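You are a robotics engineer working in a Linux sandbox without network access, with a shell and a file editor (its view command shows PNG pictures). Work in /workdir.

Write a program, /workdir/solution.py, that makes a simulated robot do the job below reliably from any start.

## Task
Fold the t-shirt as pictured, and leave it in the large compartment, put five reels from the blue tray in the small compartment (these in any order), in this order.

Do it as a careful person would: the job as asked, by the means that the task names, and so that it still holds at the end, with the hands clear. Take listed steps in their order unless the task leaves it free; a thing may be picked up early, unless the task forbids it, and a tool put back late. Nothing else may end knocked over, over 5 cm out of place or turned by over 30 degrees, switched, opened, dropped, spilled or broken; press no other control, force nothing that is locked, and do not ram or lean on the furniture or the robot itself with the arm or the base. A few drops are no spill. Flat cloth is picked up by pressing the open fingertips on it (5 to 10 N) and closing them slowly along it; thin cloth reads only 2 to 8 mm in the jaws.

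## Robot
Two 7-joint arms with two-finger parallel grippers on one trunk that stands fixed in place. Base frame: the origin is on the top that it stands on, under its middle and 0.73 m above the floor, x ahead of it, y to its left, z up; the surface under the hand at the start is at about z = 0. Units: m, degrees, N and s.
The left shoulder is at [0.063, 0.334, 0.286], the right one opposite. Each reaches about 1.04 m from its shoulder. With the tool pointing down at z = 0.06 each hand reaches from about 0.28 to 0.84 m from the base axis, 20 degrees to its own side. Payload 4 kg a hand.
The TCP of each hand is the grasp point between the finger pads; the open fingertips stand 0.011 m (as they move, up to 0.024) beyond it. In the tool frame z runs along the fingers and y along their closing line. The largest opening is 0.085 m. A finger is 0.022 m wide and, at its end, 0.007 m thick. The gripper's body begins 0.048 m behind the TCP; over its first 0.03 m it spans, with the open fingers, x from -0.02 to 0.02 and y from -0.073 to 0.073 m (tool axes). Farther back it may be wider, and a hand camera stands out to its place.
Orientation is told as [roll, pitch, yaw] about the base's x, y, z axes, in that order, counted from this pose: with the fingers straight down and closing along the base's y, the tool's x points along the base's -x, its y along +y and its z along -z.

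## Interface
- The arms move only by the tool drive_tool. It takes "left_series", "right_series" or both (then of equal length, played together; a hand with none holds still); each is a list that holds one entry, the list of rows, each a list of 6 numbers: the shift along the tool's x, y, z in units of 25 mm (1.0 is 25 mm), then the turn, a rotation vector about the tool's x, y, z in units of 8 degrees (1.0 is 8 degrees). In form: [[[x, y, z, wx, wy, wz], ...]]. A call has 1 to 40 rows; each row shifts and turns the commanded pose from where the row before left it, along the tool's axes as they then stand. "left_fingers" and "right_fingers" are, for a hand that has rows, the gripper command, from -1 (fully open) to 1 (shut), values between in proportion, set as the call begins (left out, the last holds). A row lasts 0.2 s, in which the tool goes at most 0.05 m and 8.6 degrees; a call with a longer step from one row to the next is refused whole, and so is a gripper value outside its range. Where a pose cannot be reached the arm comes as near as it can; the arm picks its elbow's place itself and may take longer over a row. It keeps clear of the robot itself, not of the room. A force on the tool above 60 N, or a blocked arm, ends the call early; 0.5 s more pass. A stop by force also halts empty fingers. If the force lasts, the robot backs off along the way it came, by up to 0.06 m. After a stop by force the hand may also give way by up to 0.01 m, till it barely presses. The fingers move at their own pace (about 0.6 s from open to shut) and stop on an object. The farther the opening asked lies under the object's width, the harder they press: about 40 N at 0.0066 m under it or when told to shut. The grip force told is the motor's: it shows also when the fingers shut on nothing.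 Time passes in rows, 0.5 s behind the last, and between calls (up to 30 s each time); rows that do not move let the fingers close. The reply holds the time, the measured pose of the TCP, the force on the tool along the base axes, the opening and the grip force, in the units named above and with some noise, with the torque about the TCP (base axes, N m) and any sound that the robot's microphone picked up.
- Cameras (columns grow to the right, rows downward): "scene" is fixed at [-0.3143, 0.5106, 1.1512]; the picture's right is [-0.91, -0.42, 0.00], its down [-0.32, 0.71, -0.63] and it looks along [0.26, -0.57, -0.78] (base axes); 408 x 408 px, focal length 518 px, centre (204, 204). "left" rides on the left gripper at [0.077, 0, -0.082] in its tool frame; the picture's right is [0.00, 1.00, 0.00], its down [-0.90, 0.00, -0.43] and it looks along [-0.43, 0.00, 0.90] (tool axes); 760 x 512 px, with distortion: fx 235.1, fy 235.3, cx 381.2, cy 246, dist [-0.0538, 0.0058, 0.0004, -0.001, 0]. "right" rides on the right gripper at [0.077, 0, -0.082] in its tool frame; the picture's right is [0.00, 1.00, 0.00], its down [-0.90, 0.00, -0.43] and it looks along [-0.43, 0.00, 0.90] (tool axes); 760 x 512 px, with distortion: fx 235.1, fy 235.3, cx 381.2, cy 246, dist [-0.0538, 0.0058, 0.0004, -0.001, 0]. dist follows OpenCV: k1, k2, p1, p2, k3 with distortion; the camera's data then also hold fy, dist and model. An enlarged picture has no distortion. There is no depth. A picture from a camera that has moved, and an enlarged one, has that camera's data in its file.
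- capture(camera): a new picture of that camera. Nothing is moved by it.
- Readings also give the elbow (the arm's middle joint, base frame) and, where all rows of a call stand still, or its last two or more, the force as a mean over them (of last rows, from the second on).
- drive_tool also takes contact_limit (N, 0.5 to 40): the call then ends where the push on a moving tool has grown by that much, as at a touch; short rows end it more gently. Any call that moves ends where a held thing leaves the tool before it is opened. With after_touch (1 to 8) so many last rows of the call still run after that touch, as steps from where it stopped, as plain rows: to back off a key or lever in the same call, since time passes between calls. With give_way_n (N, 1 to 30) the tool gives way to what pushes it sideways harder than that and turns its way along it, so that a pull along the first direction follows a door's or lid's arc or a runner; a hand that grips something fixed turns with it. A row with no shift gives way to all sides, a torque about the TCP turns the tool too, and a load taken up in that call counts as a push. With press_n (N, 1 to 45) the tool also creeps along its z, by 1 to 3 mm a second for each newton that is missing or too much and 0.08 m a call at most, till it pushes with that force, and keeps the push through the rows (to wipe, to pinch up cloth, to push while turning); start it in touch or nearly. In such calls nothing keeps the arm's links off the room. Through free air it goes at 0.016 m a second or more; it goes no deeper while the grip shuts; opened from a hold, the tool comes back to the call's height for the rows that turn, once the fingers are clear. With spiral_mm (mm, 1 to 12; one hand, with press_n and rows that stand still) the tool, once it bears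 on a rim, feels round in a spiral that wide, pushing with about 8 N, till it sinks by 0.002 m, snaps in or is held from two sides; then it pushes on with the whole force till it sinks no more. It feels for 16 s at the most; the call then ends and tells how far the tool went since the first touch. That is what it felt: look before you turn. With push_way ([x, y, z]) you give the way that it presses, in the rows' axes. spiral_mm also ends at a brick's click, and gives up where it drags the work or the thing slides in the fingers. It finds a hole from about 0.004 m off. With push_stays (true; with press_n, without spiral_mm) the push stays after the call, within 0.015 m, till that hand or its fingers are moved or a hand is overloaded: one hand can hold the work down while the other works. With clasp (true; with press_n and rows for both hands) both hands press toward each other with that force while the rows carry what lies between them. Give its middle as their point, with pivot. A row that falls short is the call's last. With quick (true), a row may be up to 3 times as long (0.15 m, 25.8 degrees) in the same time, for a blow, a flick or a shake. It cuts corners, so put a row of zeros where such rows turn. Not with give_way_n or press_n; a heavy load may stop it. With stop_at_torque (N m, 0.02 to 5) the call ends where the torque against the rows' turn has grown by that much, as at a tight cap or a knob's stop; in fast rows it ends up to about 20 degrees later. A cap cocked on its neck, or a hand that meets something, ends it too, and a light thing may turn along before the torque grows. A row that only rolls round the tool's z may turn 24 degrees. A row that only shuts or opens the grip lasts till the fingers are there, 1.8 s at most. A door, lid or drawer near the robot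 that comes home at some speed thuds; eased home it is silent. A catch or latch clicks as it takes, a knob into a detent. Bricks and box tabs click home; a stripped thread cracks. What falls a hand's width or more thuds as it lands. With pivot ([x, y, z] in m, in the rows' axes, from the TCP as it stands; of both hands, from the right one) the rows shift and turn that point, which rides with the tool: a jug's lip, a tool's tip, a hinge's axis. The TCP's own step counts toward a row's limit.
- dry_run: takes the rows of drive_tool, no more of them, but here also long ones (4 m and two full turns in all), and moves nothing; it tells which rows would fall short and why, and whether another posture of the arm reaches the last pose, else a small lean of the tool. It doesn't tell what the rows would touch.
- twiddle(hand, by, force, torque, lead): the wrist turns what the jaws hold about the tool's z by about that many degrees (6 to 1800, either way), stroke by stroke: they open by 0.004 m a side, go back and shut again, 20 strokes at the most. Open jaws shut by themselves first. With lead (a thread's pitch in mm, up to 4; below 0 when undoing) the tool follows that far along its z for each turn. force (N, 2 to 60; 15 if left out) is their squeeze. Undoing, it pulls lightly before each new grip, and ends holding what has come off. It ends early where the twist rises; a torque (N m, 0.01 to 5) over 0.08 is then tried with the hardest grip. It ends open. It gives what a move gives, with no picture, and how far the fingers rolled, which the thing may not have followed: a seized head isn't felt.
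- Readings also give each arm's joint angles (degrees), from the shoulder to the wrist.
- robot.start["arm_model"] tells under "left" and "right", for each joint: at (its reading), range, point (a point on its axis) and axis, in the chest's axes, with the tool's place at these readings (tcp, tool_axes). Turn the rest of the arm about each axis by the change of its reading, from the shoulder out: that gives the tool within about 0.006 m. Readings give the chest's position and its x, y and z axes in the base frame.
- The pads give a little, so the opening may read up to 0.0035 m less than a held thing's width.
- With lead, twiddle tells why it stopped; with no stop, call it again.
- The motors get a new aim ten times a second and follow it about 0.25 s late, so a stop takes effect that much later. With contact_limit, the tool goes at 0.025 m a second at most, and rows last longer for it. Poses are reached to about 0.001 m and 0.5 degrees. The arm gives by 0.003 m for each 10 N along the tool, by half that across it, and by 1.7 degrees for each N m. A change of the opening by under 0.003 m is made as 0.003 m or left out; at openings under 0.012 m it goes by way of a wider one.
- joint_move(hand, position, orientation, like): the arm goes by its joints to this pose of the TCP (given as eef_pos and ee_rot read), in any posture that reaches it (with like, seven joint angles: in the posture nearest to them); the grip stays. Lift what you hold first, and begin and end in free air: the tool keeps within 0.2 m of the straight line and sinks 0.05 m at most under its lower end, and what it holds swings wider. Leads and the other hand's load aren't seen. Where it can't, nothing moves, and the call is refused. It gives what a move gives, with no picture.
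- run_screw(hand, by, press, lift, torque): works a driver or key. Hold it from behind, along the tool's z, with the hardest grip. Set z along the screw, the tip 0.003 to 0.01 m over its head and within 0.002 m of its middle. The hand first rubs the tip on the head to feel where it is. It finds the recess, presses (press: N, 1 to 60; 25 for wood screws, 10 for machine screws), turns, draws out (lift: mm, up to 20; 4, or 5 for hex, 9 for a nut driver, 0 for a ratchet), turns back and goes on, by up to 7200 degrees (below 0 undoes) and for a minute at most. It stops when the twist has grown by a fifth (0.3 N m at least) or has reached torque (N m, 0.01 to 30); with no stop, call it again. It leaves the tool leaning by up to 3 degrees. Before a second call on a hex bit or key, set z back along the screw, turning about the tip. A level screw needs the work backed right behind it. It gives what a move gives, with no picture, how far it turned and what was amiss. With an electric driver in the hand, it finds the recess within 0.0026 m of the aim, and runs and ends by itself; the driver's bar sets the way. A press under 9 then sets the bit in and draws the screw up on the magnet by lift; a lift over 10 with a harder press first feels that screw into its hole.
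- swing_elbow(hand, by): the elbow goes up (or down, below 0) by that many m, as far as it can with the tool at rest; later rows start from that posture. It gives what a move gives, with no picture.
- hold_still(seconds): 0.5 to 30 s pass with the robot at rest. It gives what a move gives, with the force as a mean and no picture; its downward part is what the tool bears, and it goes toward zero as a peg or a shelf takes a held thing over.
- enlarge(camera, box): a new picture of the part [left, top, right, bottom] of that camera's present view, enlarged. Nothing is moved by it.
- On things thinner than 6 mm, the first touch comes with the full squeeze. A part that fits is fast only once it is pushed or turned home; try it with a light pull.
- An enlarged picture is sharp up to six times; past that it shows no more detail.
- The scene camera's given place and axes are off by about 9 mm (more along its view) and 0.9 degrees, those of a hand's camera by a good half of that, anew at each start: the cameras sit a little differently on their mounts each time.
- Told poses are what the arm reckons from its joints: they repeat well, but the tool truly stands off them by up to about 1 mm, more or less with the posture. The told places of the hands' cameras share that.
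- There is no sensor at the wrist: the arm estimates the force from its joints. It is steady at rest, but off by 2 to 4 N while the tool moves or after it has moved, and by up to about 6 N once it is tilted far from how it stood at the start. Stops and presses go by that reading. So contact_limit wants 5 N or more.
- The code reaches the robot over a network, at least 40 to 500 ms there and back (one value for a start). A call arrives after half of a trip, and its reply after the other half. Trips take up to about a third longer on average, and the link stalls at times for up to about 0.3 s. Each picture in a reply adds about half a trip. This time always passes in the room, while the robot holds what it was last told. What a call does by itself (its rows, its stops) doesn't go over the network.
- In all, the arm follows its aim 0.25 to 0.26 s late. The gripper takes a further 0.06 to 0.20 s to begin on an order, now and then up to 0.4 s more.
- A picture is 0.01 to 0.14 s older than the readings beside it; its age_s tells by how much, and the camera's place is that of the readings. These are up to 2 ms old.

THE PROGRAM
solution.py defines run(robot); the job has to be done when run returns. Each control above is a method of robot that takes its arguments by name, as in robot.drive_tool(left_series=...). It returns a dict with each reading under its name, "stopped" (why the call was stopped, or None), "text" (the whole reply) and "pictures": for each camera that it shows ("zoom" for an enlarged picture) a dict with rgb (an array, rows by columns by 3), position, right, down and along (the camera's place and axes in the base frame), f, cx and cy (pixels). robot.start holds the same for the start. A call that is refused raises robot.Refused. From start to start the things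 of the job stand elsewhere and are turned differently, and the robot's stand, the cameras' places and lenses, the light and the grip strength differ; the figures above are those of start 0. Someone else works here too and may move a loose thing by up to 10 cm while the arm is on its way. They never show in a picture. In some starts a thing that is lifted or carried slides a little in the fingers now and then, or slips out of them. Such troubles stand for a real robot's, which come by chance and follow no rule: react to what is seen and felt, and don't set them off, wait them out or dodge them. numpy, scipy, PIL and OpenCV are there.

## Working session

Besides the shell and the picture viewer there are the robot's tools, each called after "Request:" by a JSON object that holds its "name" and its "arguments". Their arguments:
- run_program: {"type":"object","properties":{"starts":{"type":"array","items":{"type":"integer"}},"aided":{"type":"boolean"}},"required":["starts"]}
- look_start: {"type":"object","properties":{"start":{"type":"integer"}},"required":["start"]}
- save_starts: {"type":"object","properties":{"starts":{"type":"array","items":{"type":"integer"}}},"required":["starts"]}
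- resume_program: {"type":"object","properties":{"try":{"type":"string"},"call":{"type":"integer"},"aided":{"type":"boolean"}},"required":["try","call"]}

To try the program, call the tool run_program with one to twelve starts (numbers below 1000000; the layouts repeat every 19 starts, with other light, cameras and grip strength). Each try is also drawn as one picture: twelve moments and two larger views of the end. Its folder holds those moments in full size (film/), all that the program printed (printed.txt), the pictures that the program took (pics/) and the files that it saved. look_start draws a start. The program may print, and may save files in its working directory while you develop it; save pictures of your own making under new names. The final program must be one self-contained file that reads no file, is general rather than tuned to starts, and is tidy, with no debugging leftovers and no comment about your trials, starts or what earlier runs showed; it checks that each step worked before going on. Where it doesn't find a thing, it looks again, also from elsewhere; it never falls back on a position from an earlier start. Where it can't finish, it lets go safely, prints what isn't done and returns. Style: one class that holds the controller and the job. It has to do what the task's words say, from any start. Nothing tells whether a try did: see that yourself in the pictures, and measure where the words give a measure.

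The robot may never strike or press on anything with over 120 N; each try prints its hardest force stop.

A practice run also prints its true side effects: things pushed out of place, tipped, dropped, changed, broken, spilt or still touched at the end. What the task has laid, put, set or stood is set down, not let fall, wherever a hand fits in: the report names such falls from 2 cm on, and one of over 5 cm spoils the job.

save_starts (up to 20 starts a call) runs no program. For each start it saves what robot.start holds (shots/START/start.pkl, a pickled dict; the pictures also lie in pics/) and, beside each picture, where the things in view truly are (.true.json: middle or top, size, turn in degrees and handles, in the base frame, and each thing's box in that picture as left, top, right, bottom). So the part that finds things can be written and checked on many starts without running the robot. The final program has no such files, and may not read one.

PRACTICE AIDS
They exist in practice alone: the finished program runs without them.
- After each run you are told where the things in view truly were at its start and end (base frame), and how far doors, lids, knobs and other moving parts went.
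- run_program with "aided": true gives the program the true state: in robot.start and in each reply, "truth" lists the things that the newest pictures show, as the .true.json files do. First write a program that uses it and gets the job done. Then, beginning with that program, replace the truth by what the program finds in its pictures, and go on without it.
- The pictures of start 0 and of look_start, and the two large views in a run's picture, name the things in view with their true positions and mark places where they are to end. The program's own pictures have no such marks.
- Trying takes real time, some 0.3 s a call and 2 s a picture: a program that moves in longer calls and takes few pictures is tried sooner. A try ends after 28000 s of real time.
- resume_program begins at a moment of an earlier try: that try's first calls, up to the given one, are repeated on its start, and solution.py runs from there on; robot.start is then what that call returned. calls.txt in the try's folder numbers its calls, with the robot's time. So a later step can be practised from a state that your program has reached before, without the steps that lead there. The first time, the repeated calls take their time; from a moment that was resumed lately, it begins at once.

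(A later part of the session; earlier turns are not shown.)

```bash
cd /workdir && cat src/60_look.py src/65_rigid.py src/80_reels.py src/90_job.py
```

```text
    # ------------------------------------------------------------ looking

    def raw_picture(self, hand, box=None):
        reply = self.call("enlarge", camera=hand, box=box) if box else self.call("capture", camera=hand)
        return self.prepared(reply["pictures"]["zoom" if box else hand])

    @staticmethod
    def prepared(picture):
        cam = dict(picture, **{key: np.array(picture[key], float) for key in ("position", "right", "down", "along")})
        cam["free"] = free_of_gripper(cam)
        return cam

    def corrected(self, hand, cam):
        return dict(remounted(cam, self.mounts[hand]), wood=self.wood[hand],
                    tint=chroma(cam["rgb"], 0.7) - self.wood[hand])

    def picture(self, hand, box=None):
        return self.corrected(hand, self.raw_picture(hand, box))

    def survey(self):
        """Look around with both hands: learn how the cameras sit, and find the rigid things."""
        self.travel({hand: (np.array([0.33, -0.175 + s * 0.345, 0.33]), DOWN) for hand, s in SIDE.items()},
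                    dict.fromkeys(HANDS, OPEN), 0.35)
        pictures = [(hand, self.raw_picture(hand)) for hand in HANDS]
        for x, out, z, side, lean in ((0.30, 0.02, 0.27, 125, (0.35, -0.25)), (0.36, -0.02, 0.36, 70, (-0.2, -0.3)),
                                      (0.28, 0.04, 0.25, 15, (0.1, 0.1)), (0.33, 0.0, 0.33, -40, (0.2, -0.35)),
                                      (0.30, 0.0, 0.33, 0, (0.3, 0.0))):
            paths = {}
            for hand, s in SIDE.items():
                camera = heading(-s * side)
                goal = self.easy(hand, [x, -0.2 + s * (0.3 + out), z], left_of(camera), camera, (lean[0], s * lean[1]))
                paths[hand] = [self.way_round(hand, self.pose(hand), goal)]
            self.move(paths, 0.3, 70)
            pictures += [(hand, self.raw_picture(hand)) for hand in HANDS]
        self.mounts = mount_offsets(pictures)
        for hand in HANDS:
            self.wood[hand] = np.median([wood_colour(cam) for h, cam in pictures if h == hand], axis=0)
        cams = [self.corrected(hand, cam) for hand, cam in pictures]
        self.reels = reels_in(cams[2], (0.0, 0.5, -0.05, 0.38))
        for thing, y in ((LEAFLET, -0.25), (KIT_TRAY, -0.55)):
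            if not self.spot(thing, cams[-2:]):
                self.look_for(thing, y)

    def spot(self, thing, cams):
        """Search these pictures for a rigid thing, and note its place."""
        pose, score = search(thing, cams)
        pose = refine(thing, cams, pose) if score > 0.6 else None
        if pose is not None:
            self.place[thing.name] = pose
        return pose is not None

    def look_for(self, thing, y):
        """Find a rigid thing that was last about at this y, looking from one place after another."""
        self.rest()
        for shift, z in ((0.0, 0.33), (0.15, 0.38), (-0.15, 0.38), (0.3, 0.35), (-0.3, 0.35)):
            there = float(np.clip(y + shift, -0.75, 0.15))
            hand = "left" if there > -0.2 else "right"
            self.travel({hand: self.easy(hand, [0.3, there, z], (0, 1), (1, 0), (0.3, 0))}, {hand: OPEN}, 0.33)
            found = self.spot(thing, [self.picture(hand)])
            self.rest(hand)
            if found:
                return
        raise Failed(f"the {thing.name} was not found")

    def confirm(self, thing, hand):
        """Whether the hand's camera, where it is, sees the thing about at its noted place."""
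        pose = refine(thing, [self.picture(hand)], self.place[thing.name])
        if pose is not None:
            self.place[thing.name] = pose
        return pose is not None

    def overview(self, hand="left", y=MIDDLE):
        """A picture of the middle of the bench from straight above."""
        self.travel({hand: (np.array([0.375, y, 0.39]), rpy(0, 5, 0))}, {hand: OPEN})
        return self.picture(hand, [140, 0, 620, 300])

    def see_shirt(self, z=0.003):
        """Clear the view and look at the shirt, whose edges are about at height z."""
        self.rest()
        for hand, y in (("left", MIDDLE), ("left", 0.05), ("right", -0.55)):
            shirt = shirt_in(self.overview(hand, y), z)
            if shirt:
                return shirt
            self.rest(hand)
        raise Failed("the shirt was not found")

    # ------------------------------------------------------------ sliding the leaflet and the kit tray

    def approach(self, thing, hand, standing, gap, height):
        """Take the hand to where standing(pose) says, and make sure that the thing is still there."""
        for _ in range(4):
            before = self.place[thing.name]
            self.travel({hand: standing(before)}, {hand: gap}, height)
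            if not self.confirm(thing, hand):
                self.look_for(thing, before[1])
            elif np.linalg.norm(self.place[thing.name][:2] - before[:2]) < 0.03:
                return self.place[thing.name]
        raise Failed(f"the {thing.name} is not where it was seen")

    @staticmethod
    def leaflet_grip(pose):
        """The grip on the leaflet's left edge, turned so little that the wrist keeps off the wall."""
        edge = placed(pose, on_panel(PANEL_HALF - 0.005, 0.095))
        frame = (0, 0, max(pose[2], -4.0))
        slope, right = placed(frame, on_panel(0, 1)), placed(frame, (0, -1, 0))
        rot = tool(right - 0.25 * slope, np.cross(right, slope))
        return edge, flip_if(rot, rot[2, 0] < 0)

    def slide_leaflet(self, hand, goal):
        """Slide the leaflet to a pose by its left edge. Returns where it stood."""
        def standing(pose):
            position, rot = self.leaflet_grip(pose)
            return position - 0.12 * rot[:, 2] + [-0.04, 0.0, 0.02], rot
        goal = np.r_[goal[:2], max(goal[2], -4.0)]
        origin = None
        for _ in range(4):
            pose = self.approach(LEAFLET, hand, standing, 0.05, 0.3)
            origin = pose if origin is None else origin
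            if np.linalg.norm(pose[:2] - goal[:2]) < 0.015 and abs(pose[2] - goal[2]) < 15:
                break
            position, rot = self.leaflet_grip(pose)
            self.move({hand: [(position - 0.05 * rot[:, 2], rot)]})
            self.drive({hand: [position]}, 0.05)
            self.jaws({hand: 0})
            if self.holds(hand):
                near, far = sorted((pose, goal), key=lambda p: -p[1])
                square = np.array([far[0], near[1] - 0.03, 0.0])
                way = [square, goal] if near[1] - far[1] > 0.05 else [goal]
                self.drive({hand: [self.leaflet_grip(p) for p in way]}, 0.12, 15)
                position, rot = self.pose(hand)
                angle = bearing(np.cross(UP, rot[:, 1]) * np.sign(np.cross(UP, rot[:, 1])[1])) - 90
                self.place["leaflet"] = np.r_[(position - self.leaflet_grip(np.r_[0, 0, angle])[0])[:2], angle]
            self.jaws({hand: 0.05})
            self.move({hand: [position - 0.06 * rot[:, 2], standing(self.place["leaflet"])]})
            if self.confirm(LEAFLET, hand) and np.linalg.norm(self.place["leaflet"][:2] - goal[:2]) < 0.015:
                break
        else:
            raise Failed("the leaflet did not follow the hand")
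        self.drive({hand: [raised(self.pose(hand), 0.1)]})
        self.rest(hand)
        return origin

    def park_leaflet(self):
        """Slide the leaflet along the wall to the right, out of the way."""
        self.rest()
        self.home["leaflet"] = self.place["leaflet"]
        if self.place["leaflet"][1] > HAND_OVER[1]:
            self.home["leaflet"] = self.slide_leaflet("left", HAND_OVER)
        self.slide_leaflet("right", PARKED)

    def return_leaflet(self):
        self.rest()
        home = self.home["leaflet"]
        if self.place["leaflet"][1] < HAND_OVER[1] - 0.02:
            self.slide_leaflet("right", HAND_OVER if home[1] > HAND_OVER[1] else home)
        if home[1] > HAND_OVER[1]:
            self.slide_leaflet("left", home)

    def tray_grip(self, pose):
        """The right hand's grip on the kit tray's right wall."""
        ahead = heading(pose[2])
        return self.fingers_at("right", placed(pose, (LARGE, 0.002 - TRAY[1])), 0.01, ahead, level=True)

    def slide_tray(self, goal):
        """Slide the kit tray to a pose, passing in front of the right arm's foot."""
        def standing(pose):
            return raised(self.tray_grip(pose), 0.16)
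        for attempt in range(4):
            pose = self.approach(KIT_TRAY, "right", standing, 0.06, 0.2)
            self.home.setdefault("kit tray", pose)
            if np.linalg.norm(pose[:2] - goal[:2]) < 0.008 and abs(pose[2] - goal[2]) < 3:
                return
            grip = self.tray_grip(pose)
            self.move({"right": [raised(grip, 0.025)]}, gaps={"right": 0.018})
            if self.feel_to("right", grip) < 0.005:
                self.jaws({"right": 0})
            if self.holds("right"):
                way = [goal]
                if (pose[1] < -0.5) != (goal[1] < -0.5):
                    way.insert(0, np.array([0.305, -0.53, 0.0]))
                if not self.drive({"right": [self.tray_grip(p) for p in way]}, 0.1, 15):
                    self.place["kit tray"] = goal
            self.jaws({"right": 0.018})
            self.move({"right": [raised(self.pose("right"), 0.05)]})
        raise Failed("the kit tray did not follow the hand")

    # ------------------------------------------------------------ the reels

    def in_small(self, xy):
        x, y = own(self.place["kit tray"], xy)
        return abs(x - SMALL) < 0.03 and abs(y) < 0.105

    def find_reel(self):
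        """Look for a reel that is not in the small compartment yet, from one place after another."""
        for x, y, z, lean in ((0.23, 0.1, 0.22, -0.3), (0.42, 0.12, 0.25, 0.0), (0.42, MIDDLE, 0.25, 0.0),
                              (0.25, MIDDLE, 0.25, -0.3)):
            self.travel({"left": self.easy("left", [x, y, z], (0, 1), (-1, 0), (lean, 0))}, {"left": OPEN}, 0.15)
            loose = [reel for reel in reels_in(self.picture("left"), (0.0, 0.63, -0.45, 0.39)) if not self.in_small(reel)]
            if loose:
                return loose
        return []

    def slot_pose(self, grip, reel, slot):
        """The pose that holds a reel, gripped like this, at a place along the small compartment."""
        tray = self.place["kit tray"]
        spin = turn(UP, tray[2] - 90 - bearing(np.cross(grip[1][:, 1], -UP)))
        return at(placed(tray, (SMALL, slot)), 0) + spin @ (grip[0] - at(reel, 0)), spin @ grip[1]

    def reel_grip(self, reel, slots):
        """The easiest grip for a reel, and the one of these slots that suits it."""
        options = []
        for angle in range(0, 360, 10):
            rot = self.easy("left", at(reel, 0.035), heading(angle + 90), heading(angle), level=True)[1]
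            lean = abs(rot[2, 0])
            position = at(reel, 0.02) - (TIPS - 0.002 - (0.011 - 0.008 * lean) / -rot[2, 2]) * rot[:, 2]
            wrist = position - WRIST * rot[:, 2]
            if abs((angle - bearing(wrist[:2] - self.base("left")) + 180) % 360 - 180) > 155:
                continue
            parts = position + np.array([[0.077, 0, -0.082], [0, 0.06, -0.06], [0, -0.06, -0.06]]) @ rot.T
            room = min(np.linalg.norm(parts[:, :2] - post, axis=1).min() for post in ((0, 0), self.base("left")))
            for slot in slots:
                there = self.slot_pose((position, rot), reel, slot)
                strain = self.strain("left", position, rot[:, 2]) + self.strain("left", there[0], there[1][:, 2])
                cost = (2 * lean + 0.7 * max(-rot[2, 0], 0) + 50 * strain + 30 * max(0.1 - room, 0)
                        + 50 * max(-wall_room(position, rot), 0) + 0.002 * abs((angle + 270) % 360 - 180) - 0.2 * slot)
                options.append((cost, (position, rot), slot))
        return min(options, key=lambda option: option[0])[1:]

    def pick_reel(self, reel, slots):
        """Take up the reel that was seen here. Returns its place, the grip and its slot, or None."""
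        for _ in range(3):
            grip, slot = self.reel_grip(reel, slots)
            self.travel({"left": raised(grip, 0.085)}, {"left": 0.056}, 0.13)
            area = (reel[0] - 0.14, reel[0] + 0.14, reel[1] - 0.14, reel[1] + 0.14)
            seen = [r for r in reels_in(self.picture("left"), area) if not self.in_small(r)]
            if not seen:
                return None
            before, reel = reel, min(seen, key=lambda r: np.linalg.norm(r - reel))
            if np.linalg.norm(reel - before) < 0.012:
                break
        else:
            return None
        grip = (grip[0] + at(reel - before, 0), grip[1])
        self.move({"left": [raised(grip, 0.03)]}, 0.15)
        if self.feel_to("left", grip) < 0.004:
            self.jaws({"left": 0})
        if self.holds("left") and abs(self.gap("left") - REEL) < 0.005:
            return reel, (self.pose("left")[0], grip[1]), slot
        self.jaws({"left": 0.056})
        self.move({"left": [raised(grip, 0.085)]})
        return None

    def place_reel(self, reel, grip, slot):
        """Carry the reel low over the bench, and set it down in its slot."""
        self.move({"left": [raised(grip, CARRY)]}, 0.15)
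        for _ in range(3):
            there = self.slot_pose(grip, reel, slot)
            halfway = at((0.26, 0.03), grip[0][2] + CARRY)
            turned = self.way_round("left", self.pose("left"), (halfway, there[1]))
            self.move({"left": [turned, raised(there, CARRY)]}, 0.2, 40)
            if self.confirm(KIT_TRAY, "left") or self.spot(KIT_TRAY, [self.picture("left")]):
                break
            self.move({"left": [raised(there, 0.2)]})
            if not self.spot(KIT_TRAY, [self.picture("left")]):
                self.travel({"right": self.easy("right", [0.3, -0.42, 0.33], (0, 1), (1, 0), (0.3, 0.2))}, height=0.33)
                self.spot(KIT_TRAY, [self.picture("right")])
                self.rest("right")
        else:
            raise Failed("the kit tray was not found")
        there = self.slot_pose(grip, reel, slot)
        self.move({"left": [raised(there, CARRY), raised(there, 0.03)]}, 0.1)
        if self.feel_to("left", raised(there, 0.0005)) > 0.014:
            raise Failed("the reel does not go down into the compartment")
        self.jaws({"left": REEL + 0.011})
        self.move({"left": [raised(there, 0.07)]}, 0.12)

    def stowed_reels(self):
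        """Look into the small compartment. Returns how far along it each reel stands."""
        tray = self.place["kit tray"]
        x, y = placed(tray, (SMALL, 0.0))
        self.travel({"left": self.easy("left", [x + 0.05, y, 0.2], (0, 1), (-1, 0), (-0.2, 0))}, {"left": OPEN}, 0.15)
        cam = self.picture("left")
        pose = refine(KIT_TRAY, [cam], tray)
        if pose is None:
            self.look_for(KIT_TRAY, tray[1])
        else:
            self.place["kit tray"] = pose
        return [own(self.place["kit tray"], reel)[1] for reel in reels_in(cam, (x - 0.15, x + 0.15, y - 0.25, y + 0.25))
                if self.in_small(reel)]

    def pack_reels(self):
        """Move the reels into the small compartment. Returns how many stand there."""
        self.rest()
        stowed, loose = [], []
        for _ in range(16):
            slots = [y for y in np.linspace(-0.085, 0.085, 5) if all(abs(y - other) > REEL + 0.002 for other in stowed)]
            loose = loose or self.find_reel()
            if not slots or not loose:
                break
            loose.sort(key=lambda reel: np.linalg.norm(reel - self.base("left")))
            try:
                picked = self.pick_reel(loose.pop(0), slots)
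                if picked:
                    self.place_reel(*picked)
                    stowed.append(picked[2])
                else:
                    loose = []
            except Failed as trouble:
                print(f"Trying again: {trouble}")
                self.let_go()
                loose = []
            if not loose:
                stowed = self.stowed_reels()
                if len(stowed) == 5:
                    break
        return len(stowed)

    # ------------------------------------------------------------ the job

    def let_go(self):
        """Set down what the hands hold where they are, and lift them off."""
        for hand in HANDS:
            if self.holds(hand):
                position = self.pose(hand)[0]
                if position[2] > 0.12:
                    self.drive({hand: [at(position, 0.12)]}, 0.1)
                self.drive({hand: [at(position, TIPS + 0.004)]}, contact_limit=8)
        self.jaws({hand: min(self.gap(hand) + 0.02, OPEN) for hand in HANDS})
        for hand in HANDS:
            self.lift_off(hand)

    def attempt(self, what, step):
        """Run a step. If it fails, let go, tell what is not done, and return False."""
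        try:
            step()
            return True
        except Failed as trouble:
            print(f"Not done: {what} ({trouble}).")
            try:
                self.let_go()
            except Failed:
                print("The hands could not be lifted off.")
            return False

    def stow_shirt(self):
        flaws = self.pack_shirt()
        if flaws:
            print("Not done: the shirt is in the tray, but " + ", and ".join(flaws) + ".")

    def stow_reels(self):
        count = self.pack_reels()
        if count < 5:
            raise Failed(f"only {count} of them are there")

    def return_tray(self):
        self.rest()
        self.slide_tray(self.home["kit tray"])

    def work(self):
        if not (self.attempt("finding the things", self.survey)
                and self.attempt("moving the leaflet aside", self.park_leaflet)
                and self.attempt("folding the shirt into the large compartment", self.stow_shirt)
                and self.attempt("putting five reels into the small compartment", self.stow_reels)):
            print("The job is not finished.")
        if "kit tray" in self.home:
            self.attempt("putting the kit tray back", self.return_tray)
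        if "leaflet" in self.home:
            self.attempt("putting the leaflet back", self.return_leaflet)
        self.attempt("taking the hands away", self.rest)


def run(robot):
    Packer(robot).work()
```

```bash
cd /workdir && cat src/10_view.py src/12_mount.py src/14_find.py src/16_shirt.py
```

```text
# ---------------------------------------------------------------- pictures

def chroma(rgb, blur):
    """Log red/green and log blue/green: nearly the same in light and in shade."""
    log = np.log(cv2.GaussianBlur(rgb.astype(np.float32), (0, 0), blur) + 4)
    return np.dstack([log[..., 0] - log[..., 1], log[..., 2] - log[..., 1]])


def disc(radius):
    return cv2.getStructuringElement(cv2.MORPH_ELLIPSE, (2 * int(radius) + 1,) * 2)


def opened(mask, radius):
    return cv2.morphologyEx(mask.astype(np.uint8), cv2.MORPH_OPEN, disc(radius)) > 0


def closed(mask, radius):
    return cv2.morphologyEx(mask.astype(np.uint8), cv2.MORPH_CLOSE, disc(radius)) > 0


def largest(mask):
    count, labels, stats, _ = cv2.connectedComponentsWithStats(mask.astype(np.uint8))
    return labels == 1 + np.argmax(stats[1:, cv2.CC_STAT_AREA]) if count > 1 else mask.astype(bool)


def free_of_gripper(cam):
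    """The part of a hand camera's picture that its own gripper leaves free."""
    rows, columns = np.mgrid[:cam["rgb"].shape[0], :cam["rgb"].shape[1]]
    x, y = (columns - cam["cx"]) / cam["f"], (rows - cam["cy"]) / cam["f"]
    brightest = cv2.GaussianBlur(cam["rgb"].max(-1), (0, 0), 1.5)
    gripper = (y > 0.13 + 0.55 * np.maximum(np.abs(x) - 0.6, 0)) & (brightest < 0.5 * np.median(brightest))
    return cv2.dilate(gripper.astype(np.uint8), disc(0.035 * cam["f"])) == 0


def lookup(cam, image, points, order=0):
    """An image's values at points of the room; nan where the camera does not see them."""
    pixels = project(cam, points)
    image = np.where(cam["free"], image, np.nan).astype(np.float32)
    return ndimage.map_coordinates(image, [pixels[..., 1], pixels[..., 0]], order=order, cval=np.nan)


def top_view(cam, area, z, res=0.001):
    """A picture redrawn as seen from straight above, on the level plane at height z."""
    x, y = np.meshgrid(np.arange(area[1], area[0], -res), np.arange(area[3], area[2], -res), indexing="ij")
    pixels = project(cam, np.dstack([x, y, np.full_like(x, z)])).astype(np.float32)
    rgb = cv2.remap(cam["rgb"], pixels, None, cv2.INTER_CUBIC, borderMode=cv2.BORDER_REPLICATE)
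    return SimpleNamespace(
        rgb=rgb, res=res, corner=np.array([area[1], area[3]]), xy=np.dstack([x, y]),
        seen=cv2.remap(cam["free"].astype(np.uint8), pixels, None, cv2.INTER_NEAREST) > 0,
        light=cv2.GaussianBlur(rgb.astype(np.float32).mean(-1), (0, 0), 1.0),
        tint=chroma(rgb, 1.2) - cam.get("wood", 0.0))


def sample(view, image, xy):
    """The values of one of a top view's images at flat points."""
    cells = np.moveaxis((view.corner - np.asarray(xy, float)) / view.res, -1, 0)
    return ndimage.map_coordinates(image.astype(np.float32), cells, order=1)


def wood_colour(cam):
    """The bench's chroma as this camera sees it."""
    view = top_view(cam, (0.05, 0.6, -0.75, 0.35), 0.0, 0.004)
    colours = view.tint[view.seen & (view.light > 50)]
    return np.median(colours[colours[:, 1] < np.percentile(colours[:, 1], 40)], axis=0)


def remounted(cam, offset):
    """A camera's data with its mount shifted (m) and turned (rad) along its own axes."""
    axes = np.column_stack([cam["right"], cam["down"], cam["along"]])
    right, down, along = (axes @ Rotation.from_rotvec(offset[3:]).as_matrix()).T
    return dict(cam, position=cam["position"] + axes @ offset[:3], right=right, down=down, along=along)


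def mount_offsets(pictures):
    """How the hand cameras truly sit: the offsets that let the sight lines of like spots meet."""
    sift, spots = cv2.SIFT_create(2500, contrastThreshold=0.02, enable_precise_upscale=True), []
    for hand, cam in pictures:
        gray = cv2.cvtColor(cam["rgb"], cv2.COLOR_RGB2GRAY)
        points, looks = sift.detectAndCompute(gray, cam["free"].astype(np.uint8))
        axes = np.column_stack([cam["right"], cam["down"], cam["along"]])
        lines = rays(cam, [point.pt for point in points]) @ axes
        spots.append((lines / np.linalg.norm(lines, axis=1, keepdims=True), looks))
    pairs = []
    for i, j in zip(*np.triu_indices(len(pictures), 1)):
        found = cv2.BFMatcher().knnMatch(spots[i][1], spots[j][1], k=2)
        index = np.array([(a.queryIdx, a.trainIdx) for a, b in found if a.distance < 0.75 * b.distance])
        if len(index) >= 8:
            pairs.append((i, j, spots[i][0][index[:, 0]], spots[j][0][index[:, 1]]))
    usual = np.tile([0.004] * 3 + [0.007] * 3, 2)

    def misses(offsets):
        cams = [remounted(cam, offsets.reshape(2, 6)[HANDS.index(hand)]) for hand, cam in pictures]
        angles = [np.zeros(0)]
        for i, j, a, b in pairs:
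            a, b = (d @ np.array([cams[k][axis] for axis in ("right", "down", "along")]) for k, d in ((i, a), (j, b)))
            span = cams[j]["position"] - cams[i]["position"]
            n, m = np.cross(span, a), np.cross(span, b)
            angles.append(np.sum(n * b, axis=1) / np.sqrt(np.sum(n * n + m * m, axis=1) + 1e-9))
        return np.concatenate(angles)

    offsets = np.zeros(12)
    for gate in (0.05, 0.015, 0.006, 0.004):
        good = np.abs(misses(offsets)) < gate
        offsets = least_squares(lambda o: np.r_[misses(o)[good] * 2 / gate, 0.5 * o / usual], offsets,
                                loss="soft_l1", x_scale=usual).x
    return dict(zip(HANDS, offsets.reshape(2, 6)))


# ---------------------------------------------------------------- finding the rigid things
# A thing's model lies in its own frame (x ahead, y to the left). Its spots are points of a known
# colour. Its edges are its borders with the bench: the way inward, the line that shows from
# within, and the line that shows from without.

def on_panel(y, up):
    """A point on the leaflet's sloping face; its own frame begins in the middle of its foot."""
    return np.array([up * np.sin(np.radians(PANEL_LEAN)), y, up * np.cos(np.radians(PANEL_LEAN))])


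LEAFLET = SimpleNamespace(
    name="leaflet",
    spots={"bench": [(-0.015, y, 0) for y in np.linspace(-0.2, 0.2, 7)] + [(0.005, y, 0) for y in (-0.23, 0.23) * 3],
           "pale": [on_panel(y, up) for y in np.linspace(-0.195, 0.195, 7) for up in (0.015, 0.1)],
           "pink": [on_panel(y, up) for y in (-0.138, 0.0, 0.138) for up in (0.2, 0.22)]},
    edges=[((1, 0, 0), *[[(0, -0.205, 0), (0, 0.205, 0)]] * 2)]
    + [((0, -s, 0), [on_panel(s * PANEL_HALF, 0.005), on_panel(s * PANEL_HALF, 0.2)],
        [(0.005, s * PANEL_HALF, 0), (0.18, s * PANEL_HALF, 0)]) for s in (-1, 1)])

KIT_TRAY = SimpleNamespace(
    name="kit tray",
    spots={kind: [(a * (TRAY[0] + out), b * (TRAY[1] + out), z) for a in (-1, -0.5, 0, 0.5, 1) for b in (-1, 0, 1)
                  if 1 in (abs(a), abs(b))] for kind, out, z in (("bench", 0.02, 0.005), ("pale", -0.01, 0.015))},
    edges=[((-s, 0, 0), *[[(s * TRAY[0], y, z) for y in (-0.1, 0.1)] for z in (TRAY[2], 0)]) for s in (-1, 1)]
    + [((0, -s, 0), *[[(x, s * TRAY[1], z) for x in (-0.16, 0.16)] for z in (TRAY[2], 0)]) for s in (-1, 1)])


def paleness(cam):
    """About 0 on the wooden and on the green bench, 0.2 on white, grey and cream."""
    red, blue = np.moveaxis(cam["tint"], -1, 0)
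    return np.minimum(np.minimum(blue, 0.2), np.maximum(2.0 * (red + 0.31), 0.0))


def search(thing, cams):
    """The pose on the bench at which a thing's spots fit best, and how well (1 at best)."""
    x, y = np.meshgrid(np.arange(0.05, 0.56, 0.015), np.arange(-1.05, 0.25, 0.015))
    shifts = np.stack([x, y, 0 * x], -1).reshape(-1, 1, 3)
    turns = np.arange(-42, 43, 6)
    score = np.zeros((len(turns), len(shifts)))
    for kind, spots in thing.spots.items():
        total, count = 0.0, 0.0
        for cam in cams:
            pale, red = paleness(cam) > 0.08, cam["tint"][..., 0] > 0.03
            match = {"bench": ~pale, "pale": pale & ~red, "pink": pale & red}[kind]
            values = lookup(cam, match, np.array([placed((0, 0, a), spots) + shifts for a in turns]))
            total, count = total + np.nansum(values, -1), count + np.isfinite(values).sum(-1)
        score += total / (count + 0.1 * len(spots)) / len(thing.spots)
    i, j = np.unravel_index(np.argmax(score), score.shape)
    return np.r_[shifts[j, 0, :2], turns[i]], score[i, j]


def edge_sightings(thing, cam, pose, reach):
    """Sight lines to the thing's borders in a picture, each with the model's point and tangent."""
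    steps, image = np.arange(-reach - 0.004, reach + 0.0041, 0.001), paleness(cam)
    for inward, within, without in thing.edges:
        way = turn(UP, pose[2]) @ inward
        start, end = np.array(within if (cam["position"] - placed(pose, within[0])) @ way > 0 else without)
        points = np.linspace(start, end, int(np.linalg.norm(end - start) / 0.008))
        values = lookup(cam, image, placed(pose, points)[:, None] + steps[:, None] * way, 1)
        rises = values[:, 8:] + values[:, 6:-2] - values[:, 2:-6] - values[:, :-8]
        for point, rise in zip(points, rises):
            if np.isfinite(rise).all() and rise.max() > 0.1:
                peak = np.maximum(rise - 0.7 * rise.max(), 0) * (np.abs(np.arange(len(rise)) - rise.argmax()) < 6)
                spot = placed(pose, point) + way * (peak @ steps[4:-4] / peak.sum())
                yield cam["position"], unit(spot - cam["position"]), point, unit(end - start)


def refine(thing, cams, pose):
    """The pose nearby that lays a thing's edges on those in the pictures; None if they aren't there."""
    for reach in (0.024, 0.012, 0.006):
        sightings = [s for cam in cams for s in edge_sightings(thing, cam, pose, reach)]
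        if len(sightings) < 12:
            return None
        eye, line, point, tangent = map(np.array, zip(*sightings))

        def misses(p):
            normal = np.cross(line, tangent @ turn(UP, p[2]).T)
            return np.sum((placed(p, point) - eye) * normal, 1) / np.linalg.norm(normal, axis=1)
        pose = least_squares(lambda p, guess: np.r_[misses(p), (p - guess) * [0.02, 0.02, 1e-4]], pose, args=(pose,),
                             loss="cauchy", f_scale=reach / 5, x_scale=[1, 1, 300]).x
    across = np.abs(tangent[np.abs(misses(pose)) < 0.003, 1]) > 0.7
    return pose if min(across.sum(), (~across).sum()) >= 6 and len(across) >= 20 else None


def reels_in(cam, area):
    """The middles of the reels that stand upright in the area: red discs with a pale rim."""
    view = top_view(cam, area, REEL_TOP)
    red = np.clip(view.tint[..., 0] - 1.2 * np.maximum(view.tint[..., 1] - 0.25, 0), 0, 0.6)
    light = np.log(view.light + 4)
    rows, columns = np.mgrid[-18:19, -18:19]
    radius, angle = np.hypot(rows, columns), np.degrees(np.arctan2(rows, columns)) % 360

    def ring(image, inner, outer, part=True):
        kernel = ((radius >= inner) & (radius < outer) & part).astype(np.float32)
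        return cv2.filter2D(image.astype(np.float32), -1, kernel / kernel.sum())
    face = ring(red, 4, 12)
    rims = np.array([face - ring(red, 14, 17, part) + ring(light, 14, 16.5, part) - ring(light, 5, 12)
                     for part in (angle // 60 == k for k in range(6))])
    score = rims.mean(0)
    peaks = ((score == cv2.dilate(score, disc(20))) & (score > 0.35) & (rims.min(0) > 0.18) & (face > 0.3)
             & (ring(view.seen, 0, 17) > 0.9))
    return list(view.xy[peaks])


# ---------------------------------------------------------------- seeing the shirt
# The shirt's own frame begins in the middle of its hem; x runs to the collar, y to the left.

HEM_HALF, LENGTH = 0.16, 0.435
SLEEVE_TIP = (0.32, 0.247)
LEFT_HALF = [(0.0, HEM_HALF), (0.257, HEM_HALF), (0.25, 0.213), SLEEVE_TIP, (0.39, 0.137), (0.422, 0.064),
             (LENGTH, 0.052), (0.42, 0.02)]
RIGHT_HALF = [(x, -y) for x, y in LEFT_HALF[::-1]]
WHOLE = LEFT_HALF + RIGHT_HALF + LEFT_HALF[:1]
HEM = [(0.12, -HEM_HALF), (0.0, -HEM_HALF), (0.0, HEM_HALF), (0.12, HEM_HALF)]
SHOULDERS = {1: [(0.2, HEM_HALF)] + LEFT_HALF[1:] + RIGHT_HALF[:4],
             -1: LEFT_HALF[-4:] + RIGHT_HALF[:-1] + [(0.2, -HEM_HALF)]}
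PRINT_AREA = 0.003                  # of the pale print on its front
PACKET = (0.22, 0.18)               # its length and width when folded


def shirt_in(cam, z=0.003):
    """The shirt in a picture: its region, its border with the outward normals, and its print."""
    view = top_view(cam, (0.0, WALL, -0.75, 0.42), z)
    red, blue = np.moveaxis(view.tint, -1, 0)
    pink = view.seen & (red > 0.06) & (red < 0.75) & (blue + 0.4 * red > 0.36) & (blue > 0.6 * red + 0.05)
    pink = largest(opened(pink, 3))
    if pink.sum() < 2000:
        return None
    light, weight = (cv2.blur(pink * image, (81, 81)) for image in (view.light, np.float32(1)))
    pale = (red < -0.04) & (red > -0.28) & (blue > 0.1) & (view.light * weight > 1.15 * light + 0.1)
    mask = ndimage.binary_fill_holes(largest(closed(pink | pale & closed(pink, 30), 2)))
    cells = max(cv2.findContours(mask.astype(np.uint8), cv2.RETR_EXTERNAL, cv2.CHAIN_APPROX_NONE)[0], key=len)[:, 0]
    border = view.xy[cells[:, 1], cells[:, 0]]
    step = np.roll(border, -6, axis=0) - np.roll(border, 6, axis=0)
    normals = np.c_[step[:, 1], -step[:, 0]] / np.maximum(np.linalg.norm(step, axis=1, keepdims=True), 1e-9)
    clear = sample(view, view.seen, border + 0.004 * normals) > 0.5
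    return SimpleNamespace(view=view, mask=mask, border=border[clear][::2], normals=normals[clear][::2],
                           middle=view.xy[mask].mean(0), pale=opened(pale, 2))


def chain(corners):
    """Points every 5 mm along a clockwise chain of corners, with their outward normals."""
    points, normals = [], []
    for a, b in zip(np.array(corners[:-1]), np.array(corners[1:])):
        count = max(int(np.linalg.norm(b - a) / 0.005), 1)
        points += [a + (b - a) * (k + 0.5) / count for k in range(count)]
        normals += [left_of(unit(b - a))] * count
    return np.array(points), np.array(normals)


def settle(shirt, corners, pose):
    """Draw a part of the shirt's pattern onto its border. Returns the pose and the share that fits."""
    points, normals = chain(corners)
    tree = cKDTree(np.c_[shirt.border, 0.015 * shirt.normals])
    for reach in (0.025, 0.018, 0.014, 0.011, 0.01):
        here, outward = placed(pose, points), placed((0, 0, pose[2]), normals)
        distance, index = tree.query(np.c_[here, 0.015 * outward])
        near = distance < reach
        if near.sum() < 10:
            return pose, 0.0
        lever = here - pose[:2]
        rows = np.c_[outward, np.radians(lever[:, 0] * outward[:, 1] - lever[:, 1] * outward[:, 0])][near]
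        gaps = np.sum((shirt.border[index] - here) * outward, 1)[near]
        pose = pose + np.linalg.solve(rows.T @ rows + np.diag([0.1, 0.1, 1e-7]), rows.T @ gaps)
    return pose, near.mean()


def match(shirt, corners):
    """The pose at which a part of the shirt's pattern fits its border best, and the share that fits."""
    points, normals = chain(corners)
    middle, votes = points.mean(0), []
    for angle in range(-180, 180, 4):
        i, j = np.nonzero(placed((0, 0, angle), normals) @ shirt.normals[::2].T > 0.96)
        spots = shirt.border[::2][j] - placed((0, 0, angle), points - middle)[i]
        counts, x, y = np.histogram2d(*spots.T, bins=(100, 150), range=((-0.1, 0.7), (-0.75, 0.45)))
        counts = ndimage.gaussian_filter(counts, 0.8)
        a, b = np.unravel_index(np.argmax(counts), counts.shape)
        votes.append((counts[a, b], np.r_[placed((x[a] + 0.004, y[b] + 0.004, angle), -middle), angle]))
    votes.sort(key=lambda vote: -vote[0])
    return max((settle(shirt, corners, pose) for _, pose in votes[:14]), key=lambda fit: fit[1])


def tip_near(shirt, guess, way, radius):
    """The point of the border within this radius that lies farthest this way."""
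    near = shirt.border[np.linalg.norm(shirt.border - guess, axis=1) < radius]
    if not len(near):
        raise Failed("a corner of the shirt is not where it should be")
    return near[np.argmax(near @ way)]


def bite(shirt, tip, depth=0.017):
    """The point this deep in the cloth from one of its tips."""
    cloth = shirt.view.xy[shirt.mask]
    return tip + depth * unit(cloth[np.linalg.norm(cloth - tip, axis=1) < 0.04].mean(0) - tip)


def print_share(shirt, pose, start, end):
    """How much of the print shows on the shirt's middle line, from start to end."""
    x, y = own(pose, shirt.view.xy[shirt.pale]).T
    return np.sum((x > start) & (x < end) & (np.abs(y) < 0.06)) * shirt.view.res ** 2 / PRINT_AREA


def extent(shirt, pose, starts, way):
    """How far the cloth goes this way from points on it; all in the frame of that pose."""
    steps = np.arange(0, 0.5, 0.001)
    points = placed(pose, np.array(starts, float)[:, None] + steps[:, None] * np.array(way))
    return steps[np.argmin(sample(shirt.view, shirt.mask, points) > 0.5, axis=1)]


def oblong(shirt, pose, length):
    """Measure a folded shirt that lies about at this pose and is about this long.

    Returns its pose (the middle of its near end), its widths from near to far, and where
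    it begins and ends along lines from its right side to its left.
    """
    along, across = np.linspace(0.02, length - 0.03, 9), np.linspace(-0.068, 0.068, 9)
    for _ in range(3):
        left, right = (extent(shirt, pose, np.c_[along, 0 * along], (0, s)) for s in (1, -1))
        slope, shift = least_squares(lambda k: k[0] * along + k[1] - (left - right) / 2, [0.0, 0.0],
                                     loss="soft_l1", f_scale=0.002).x
        pose = np.r_[placed(pose, (0, shift)), pose[2] + np.degrees(np.arctan(slope))]
        near, far = (length / 2 + s * extent(shirt, pose, np.c_[0 * across + length / 2, across], (s, 0))
                     for s in (-1, 1))
        start = np.median(near)
        pose = np.r_[placed(pose, (start, 0)), pose[2]]
    return SimpleNamespace(pose=pose, widths=left + right, near=near - start, far=far - start)
```

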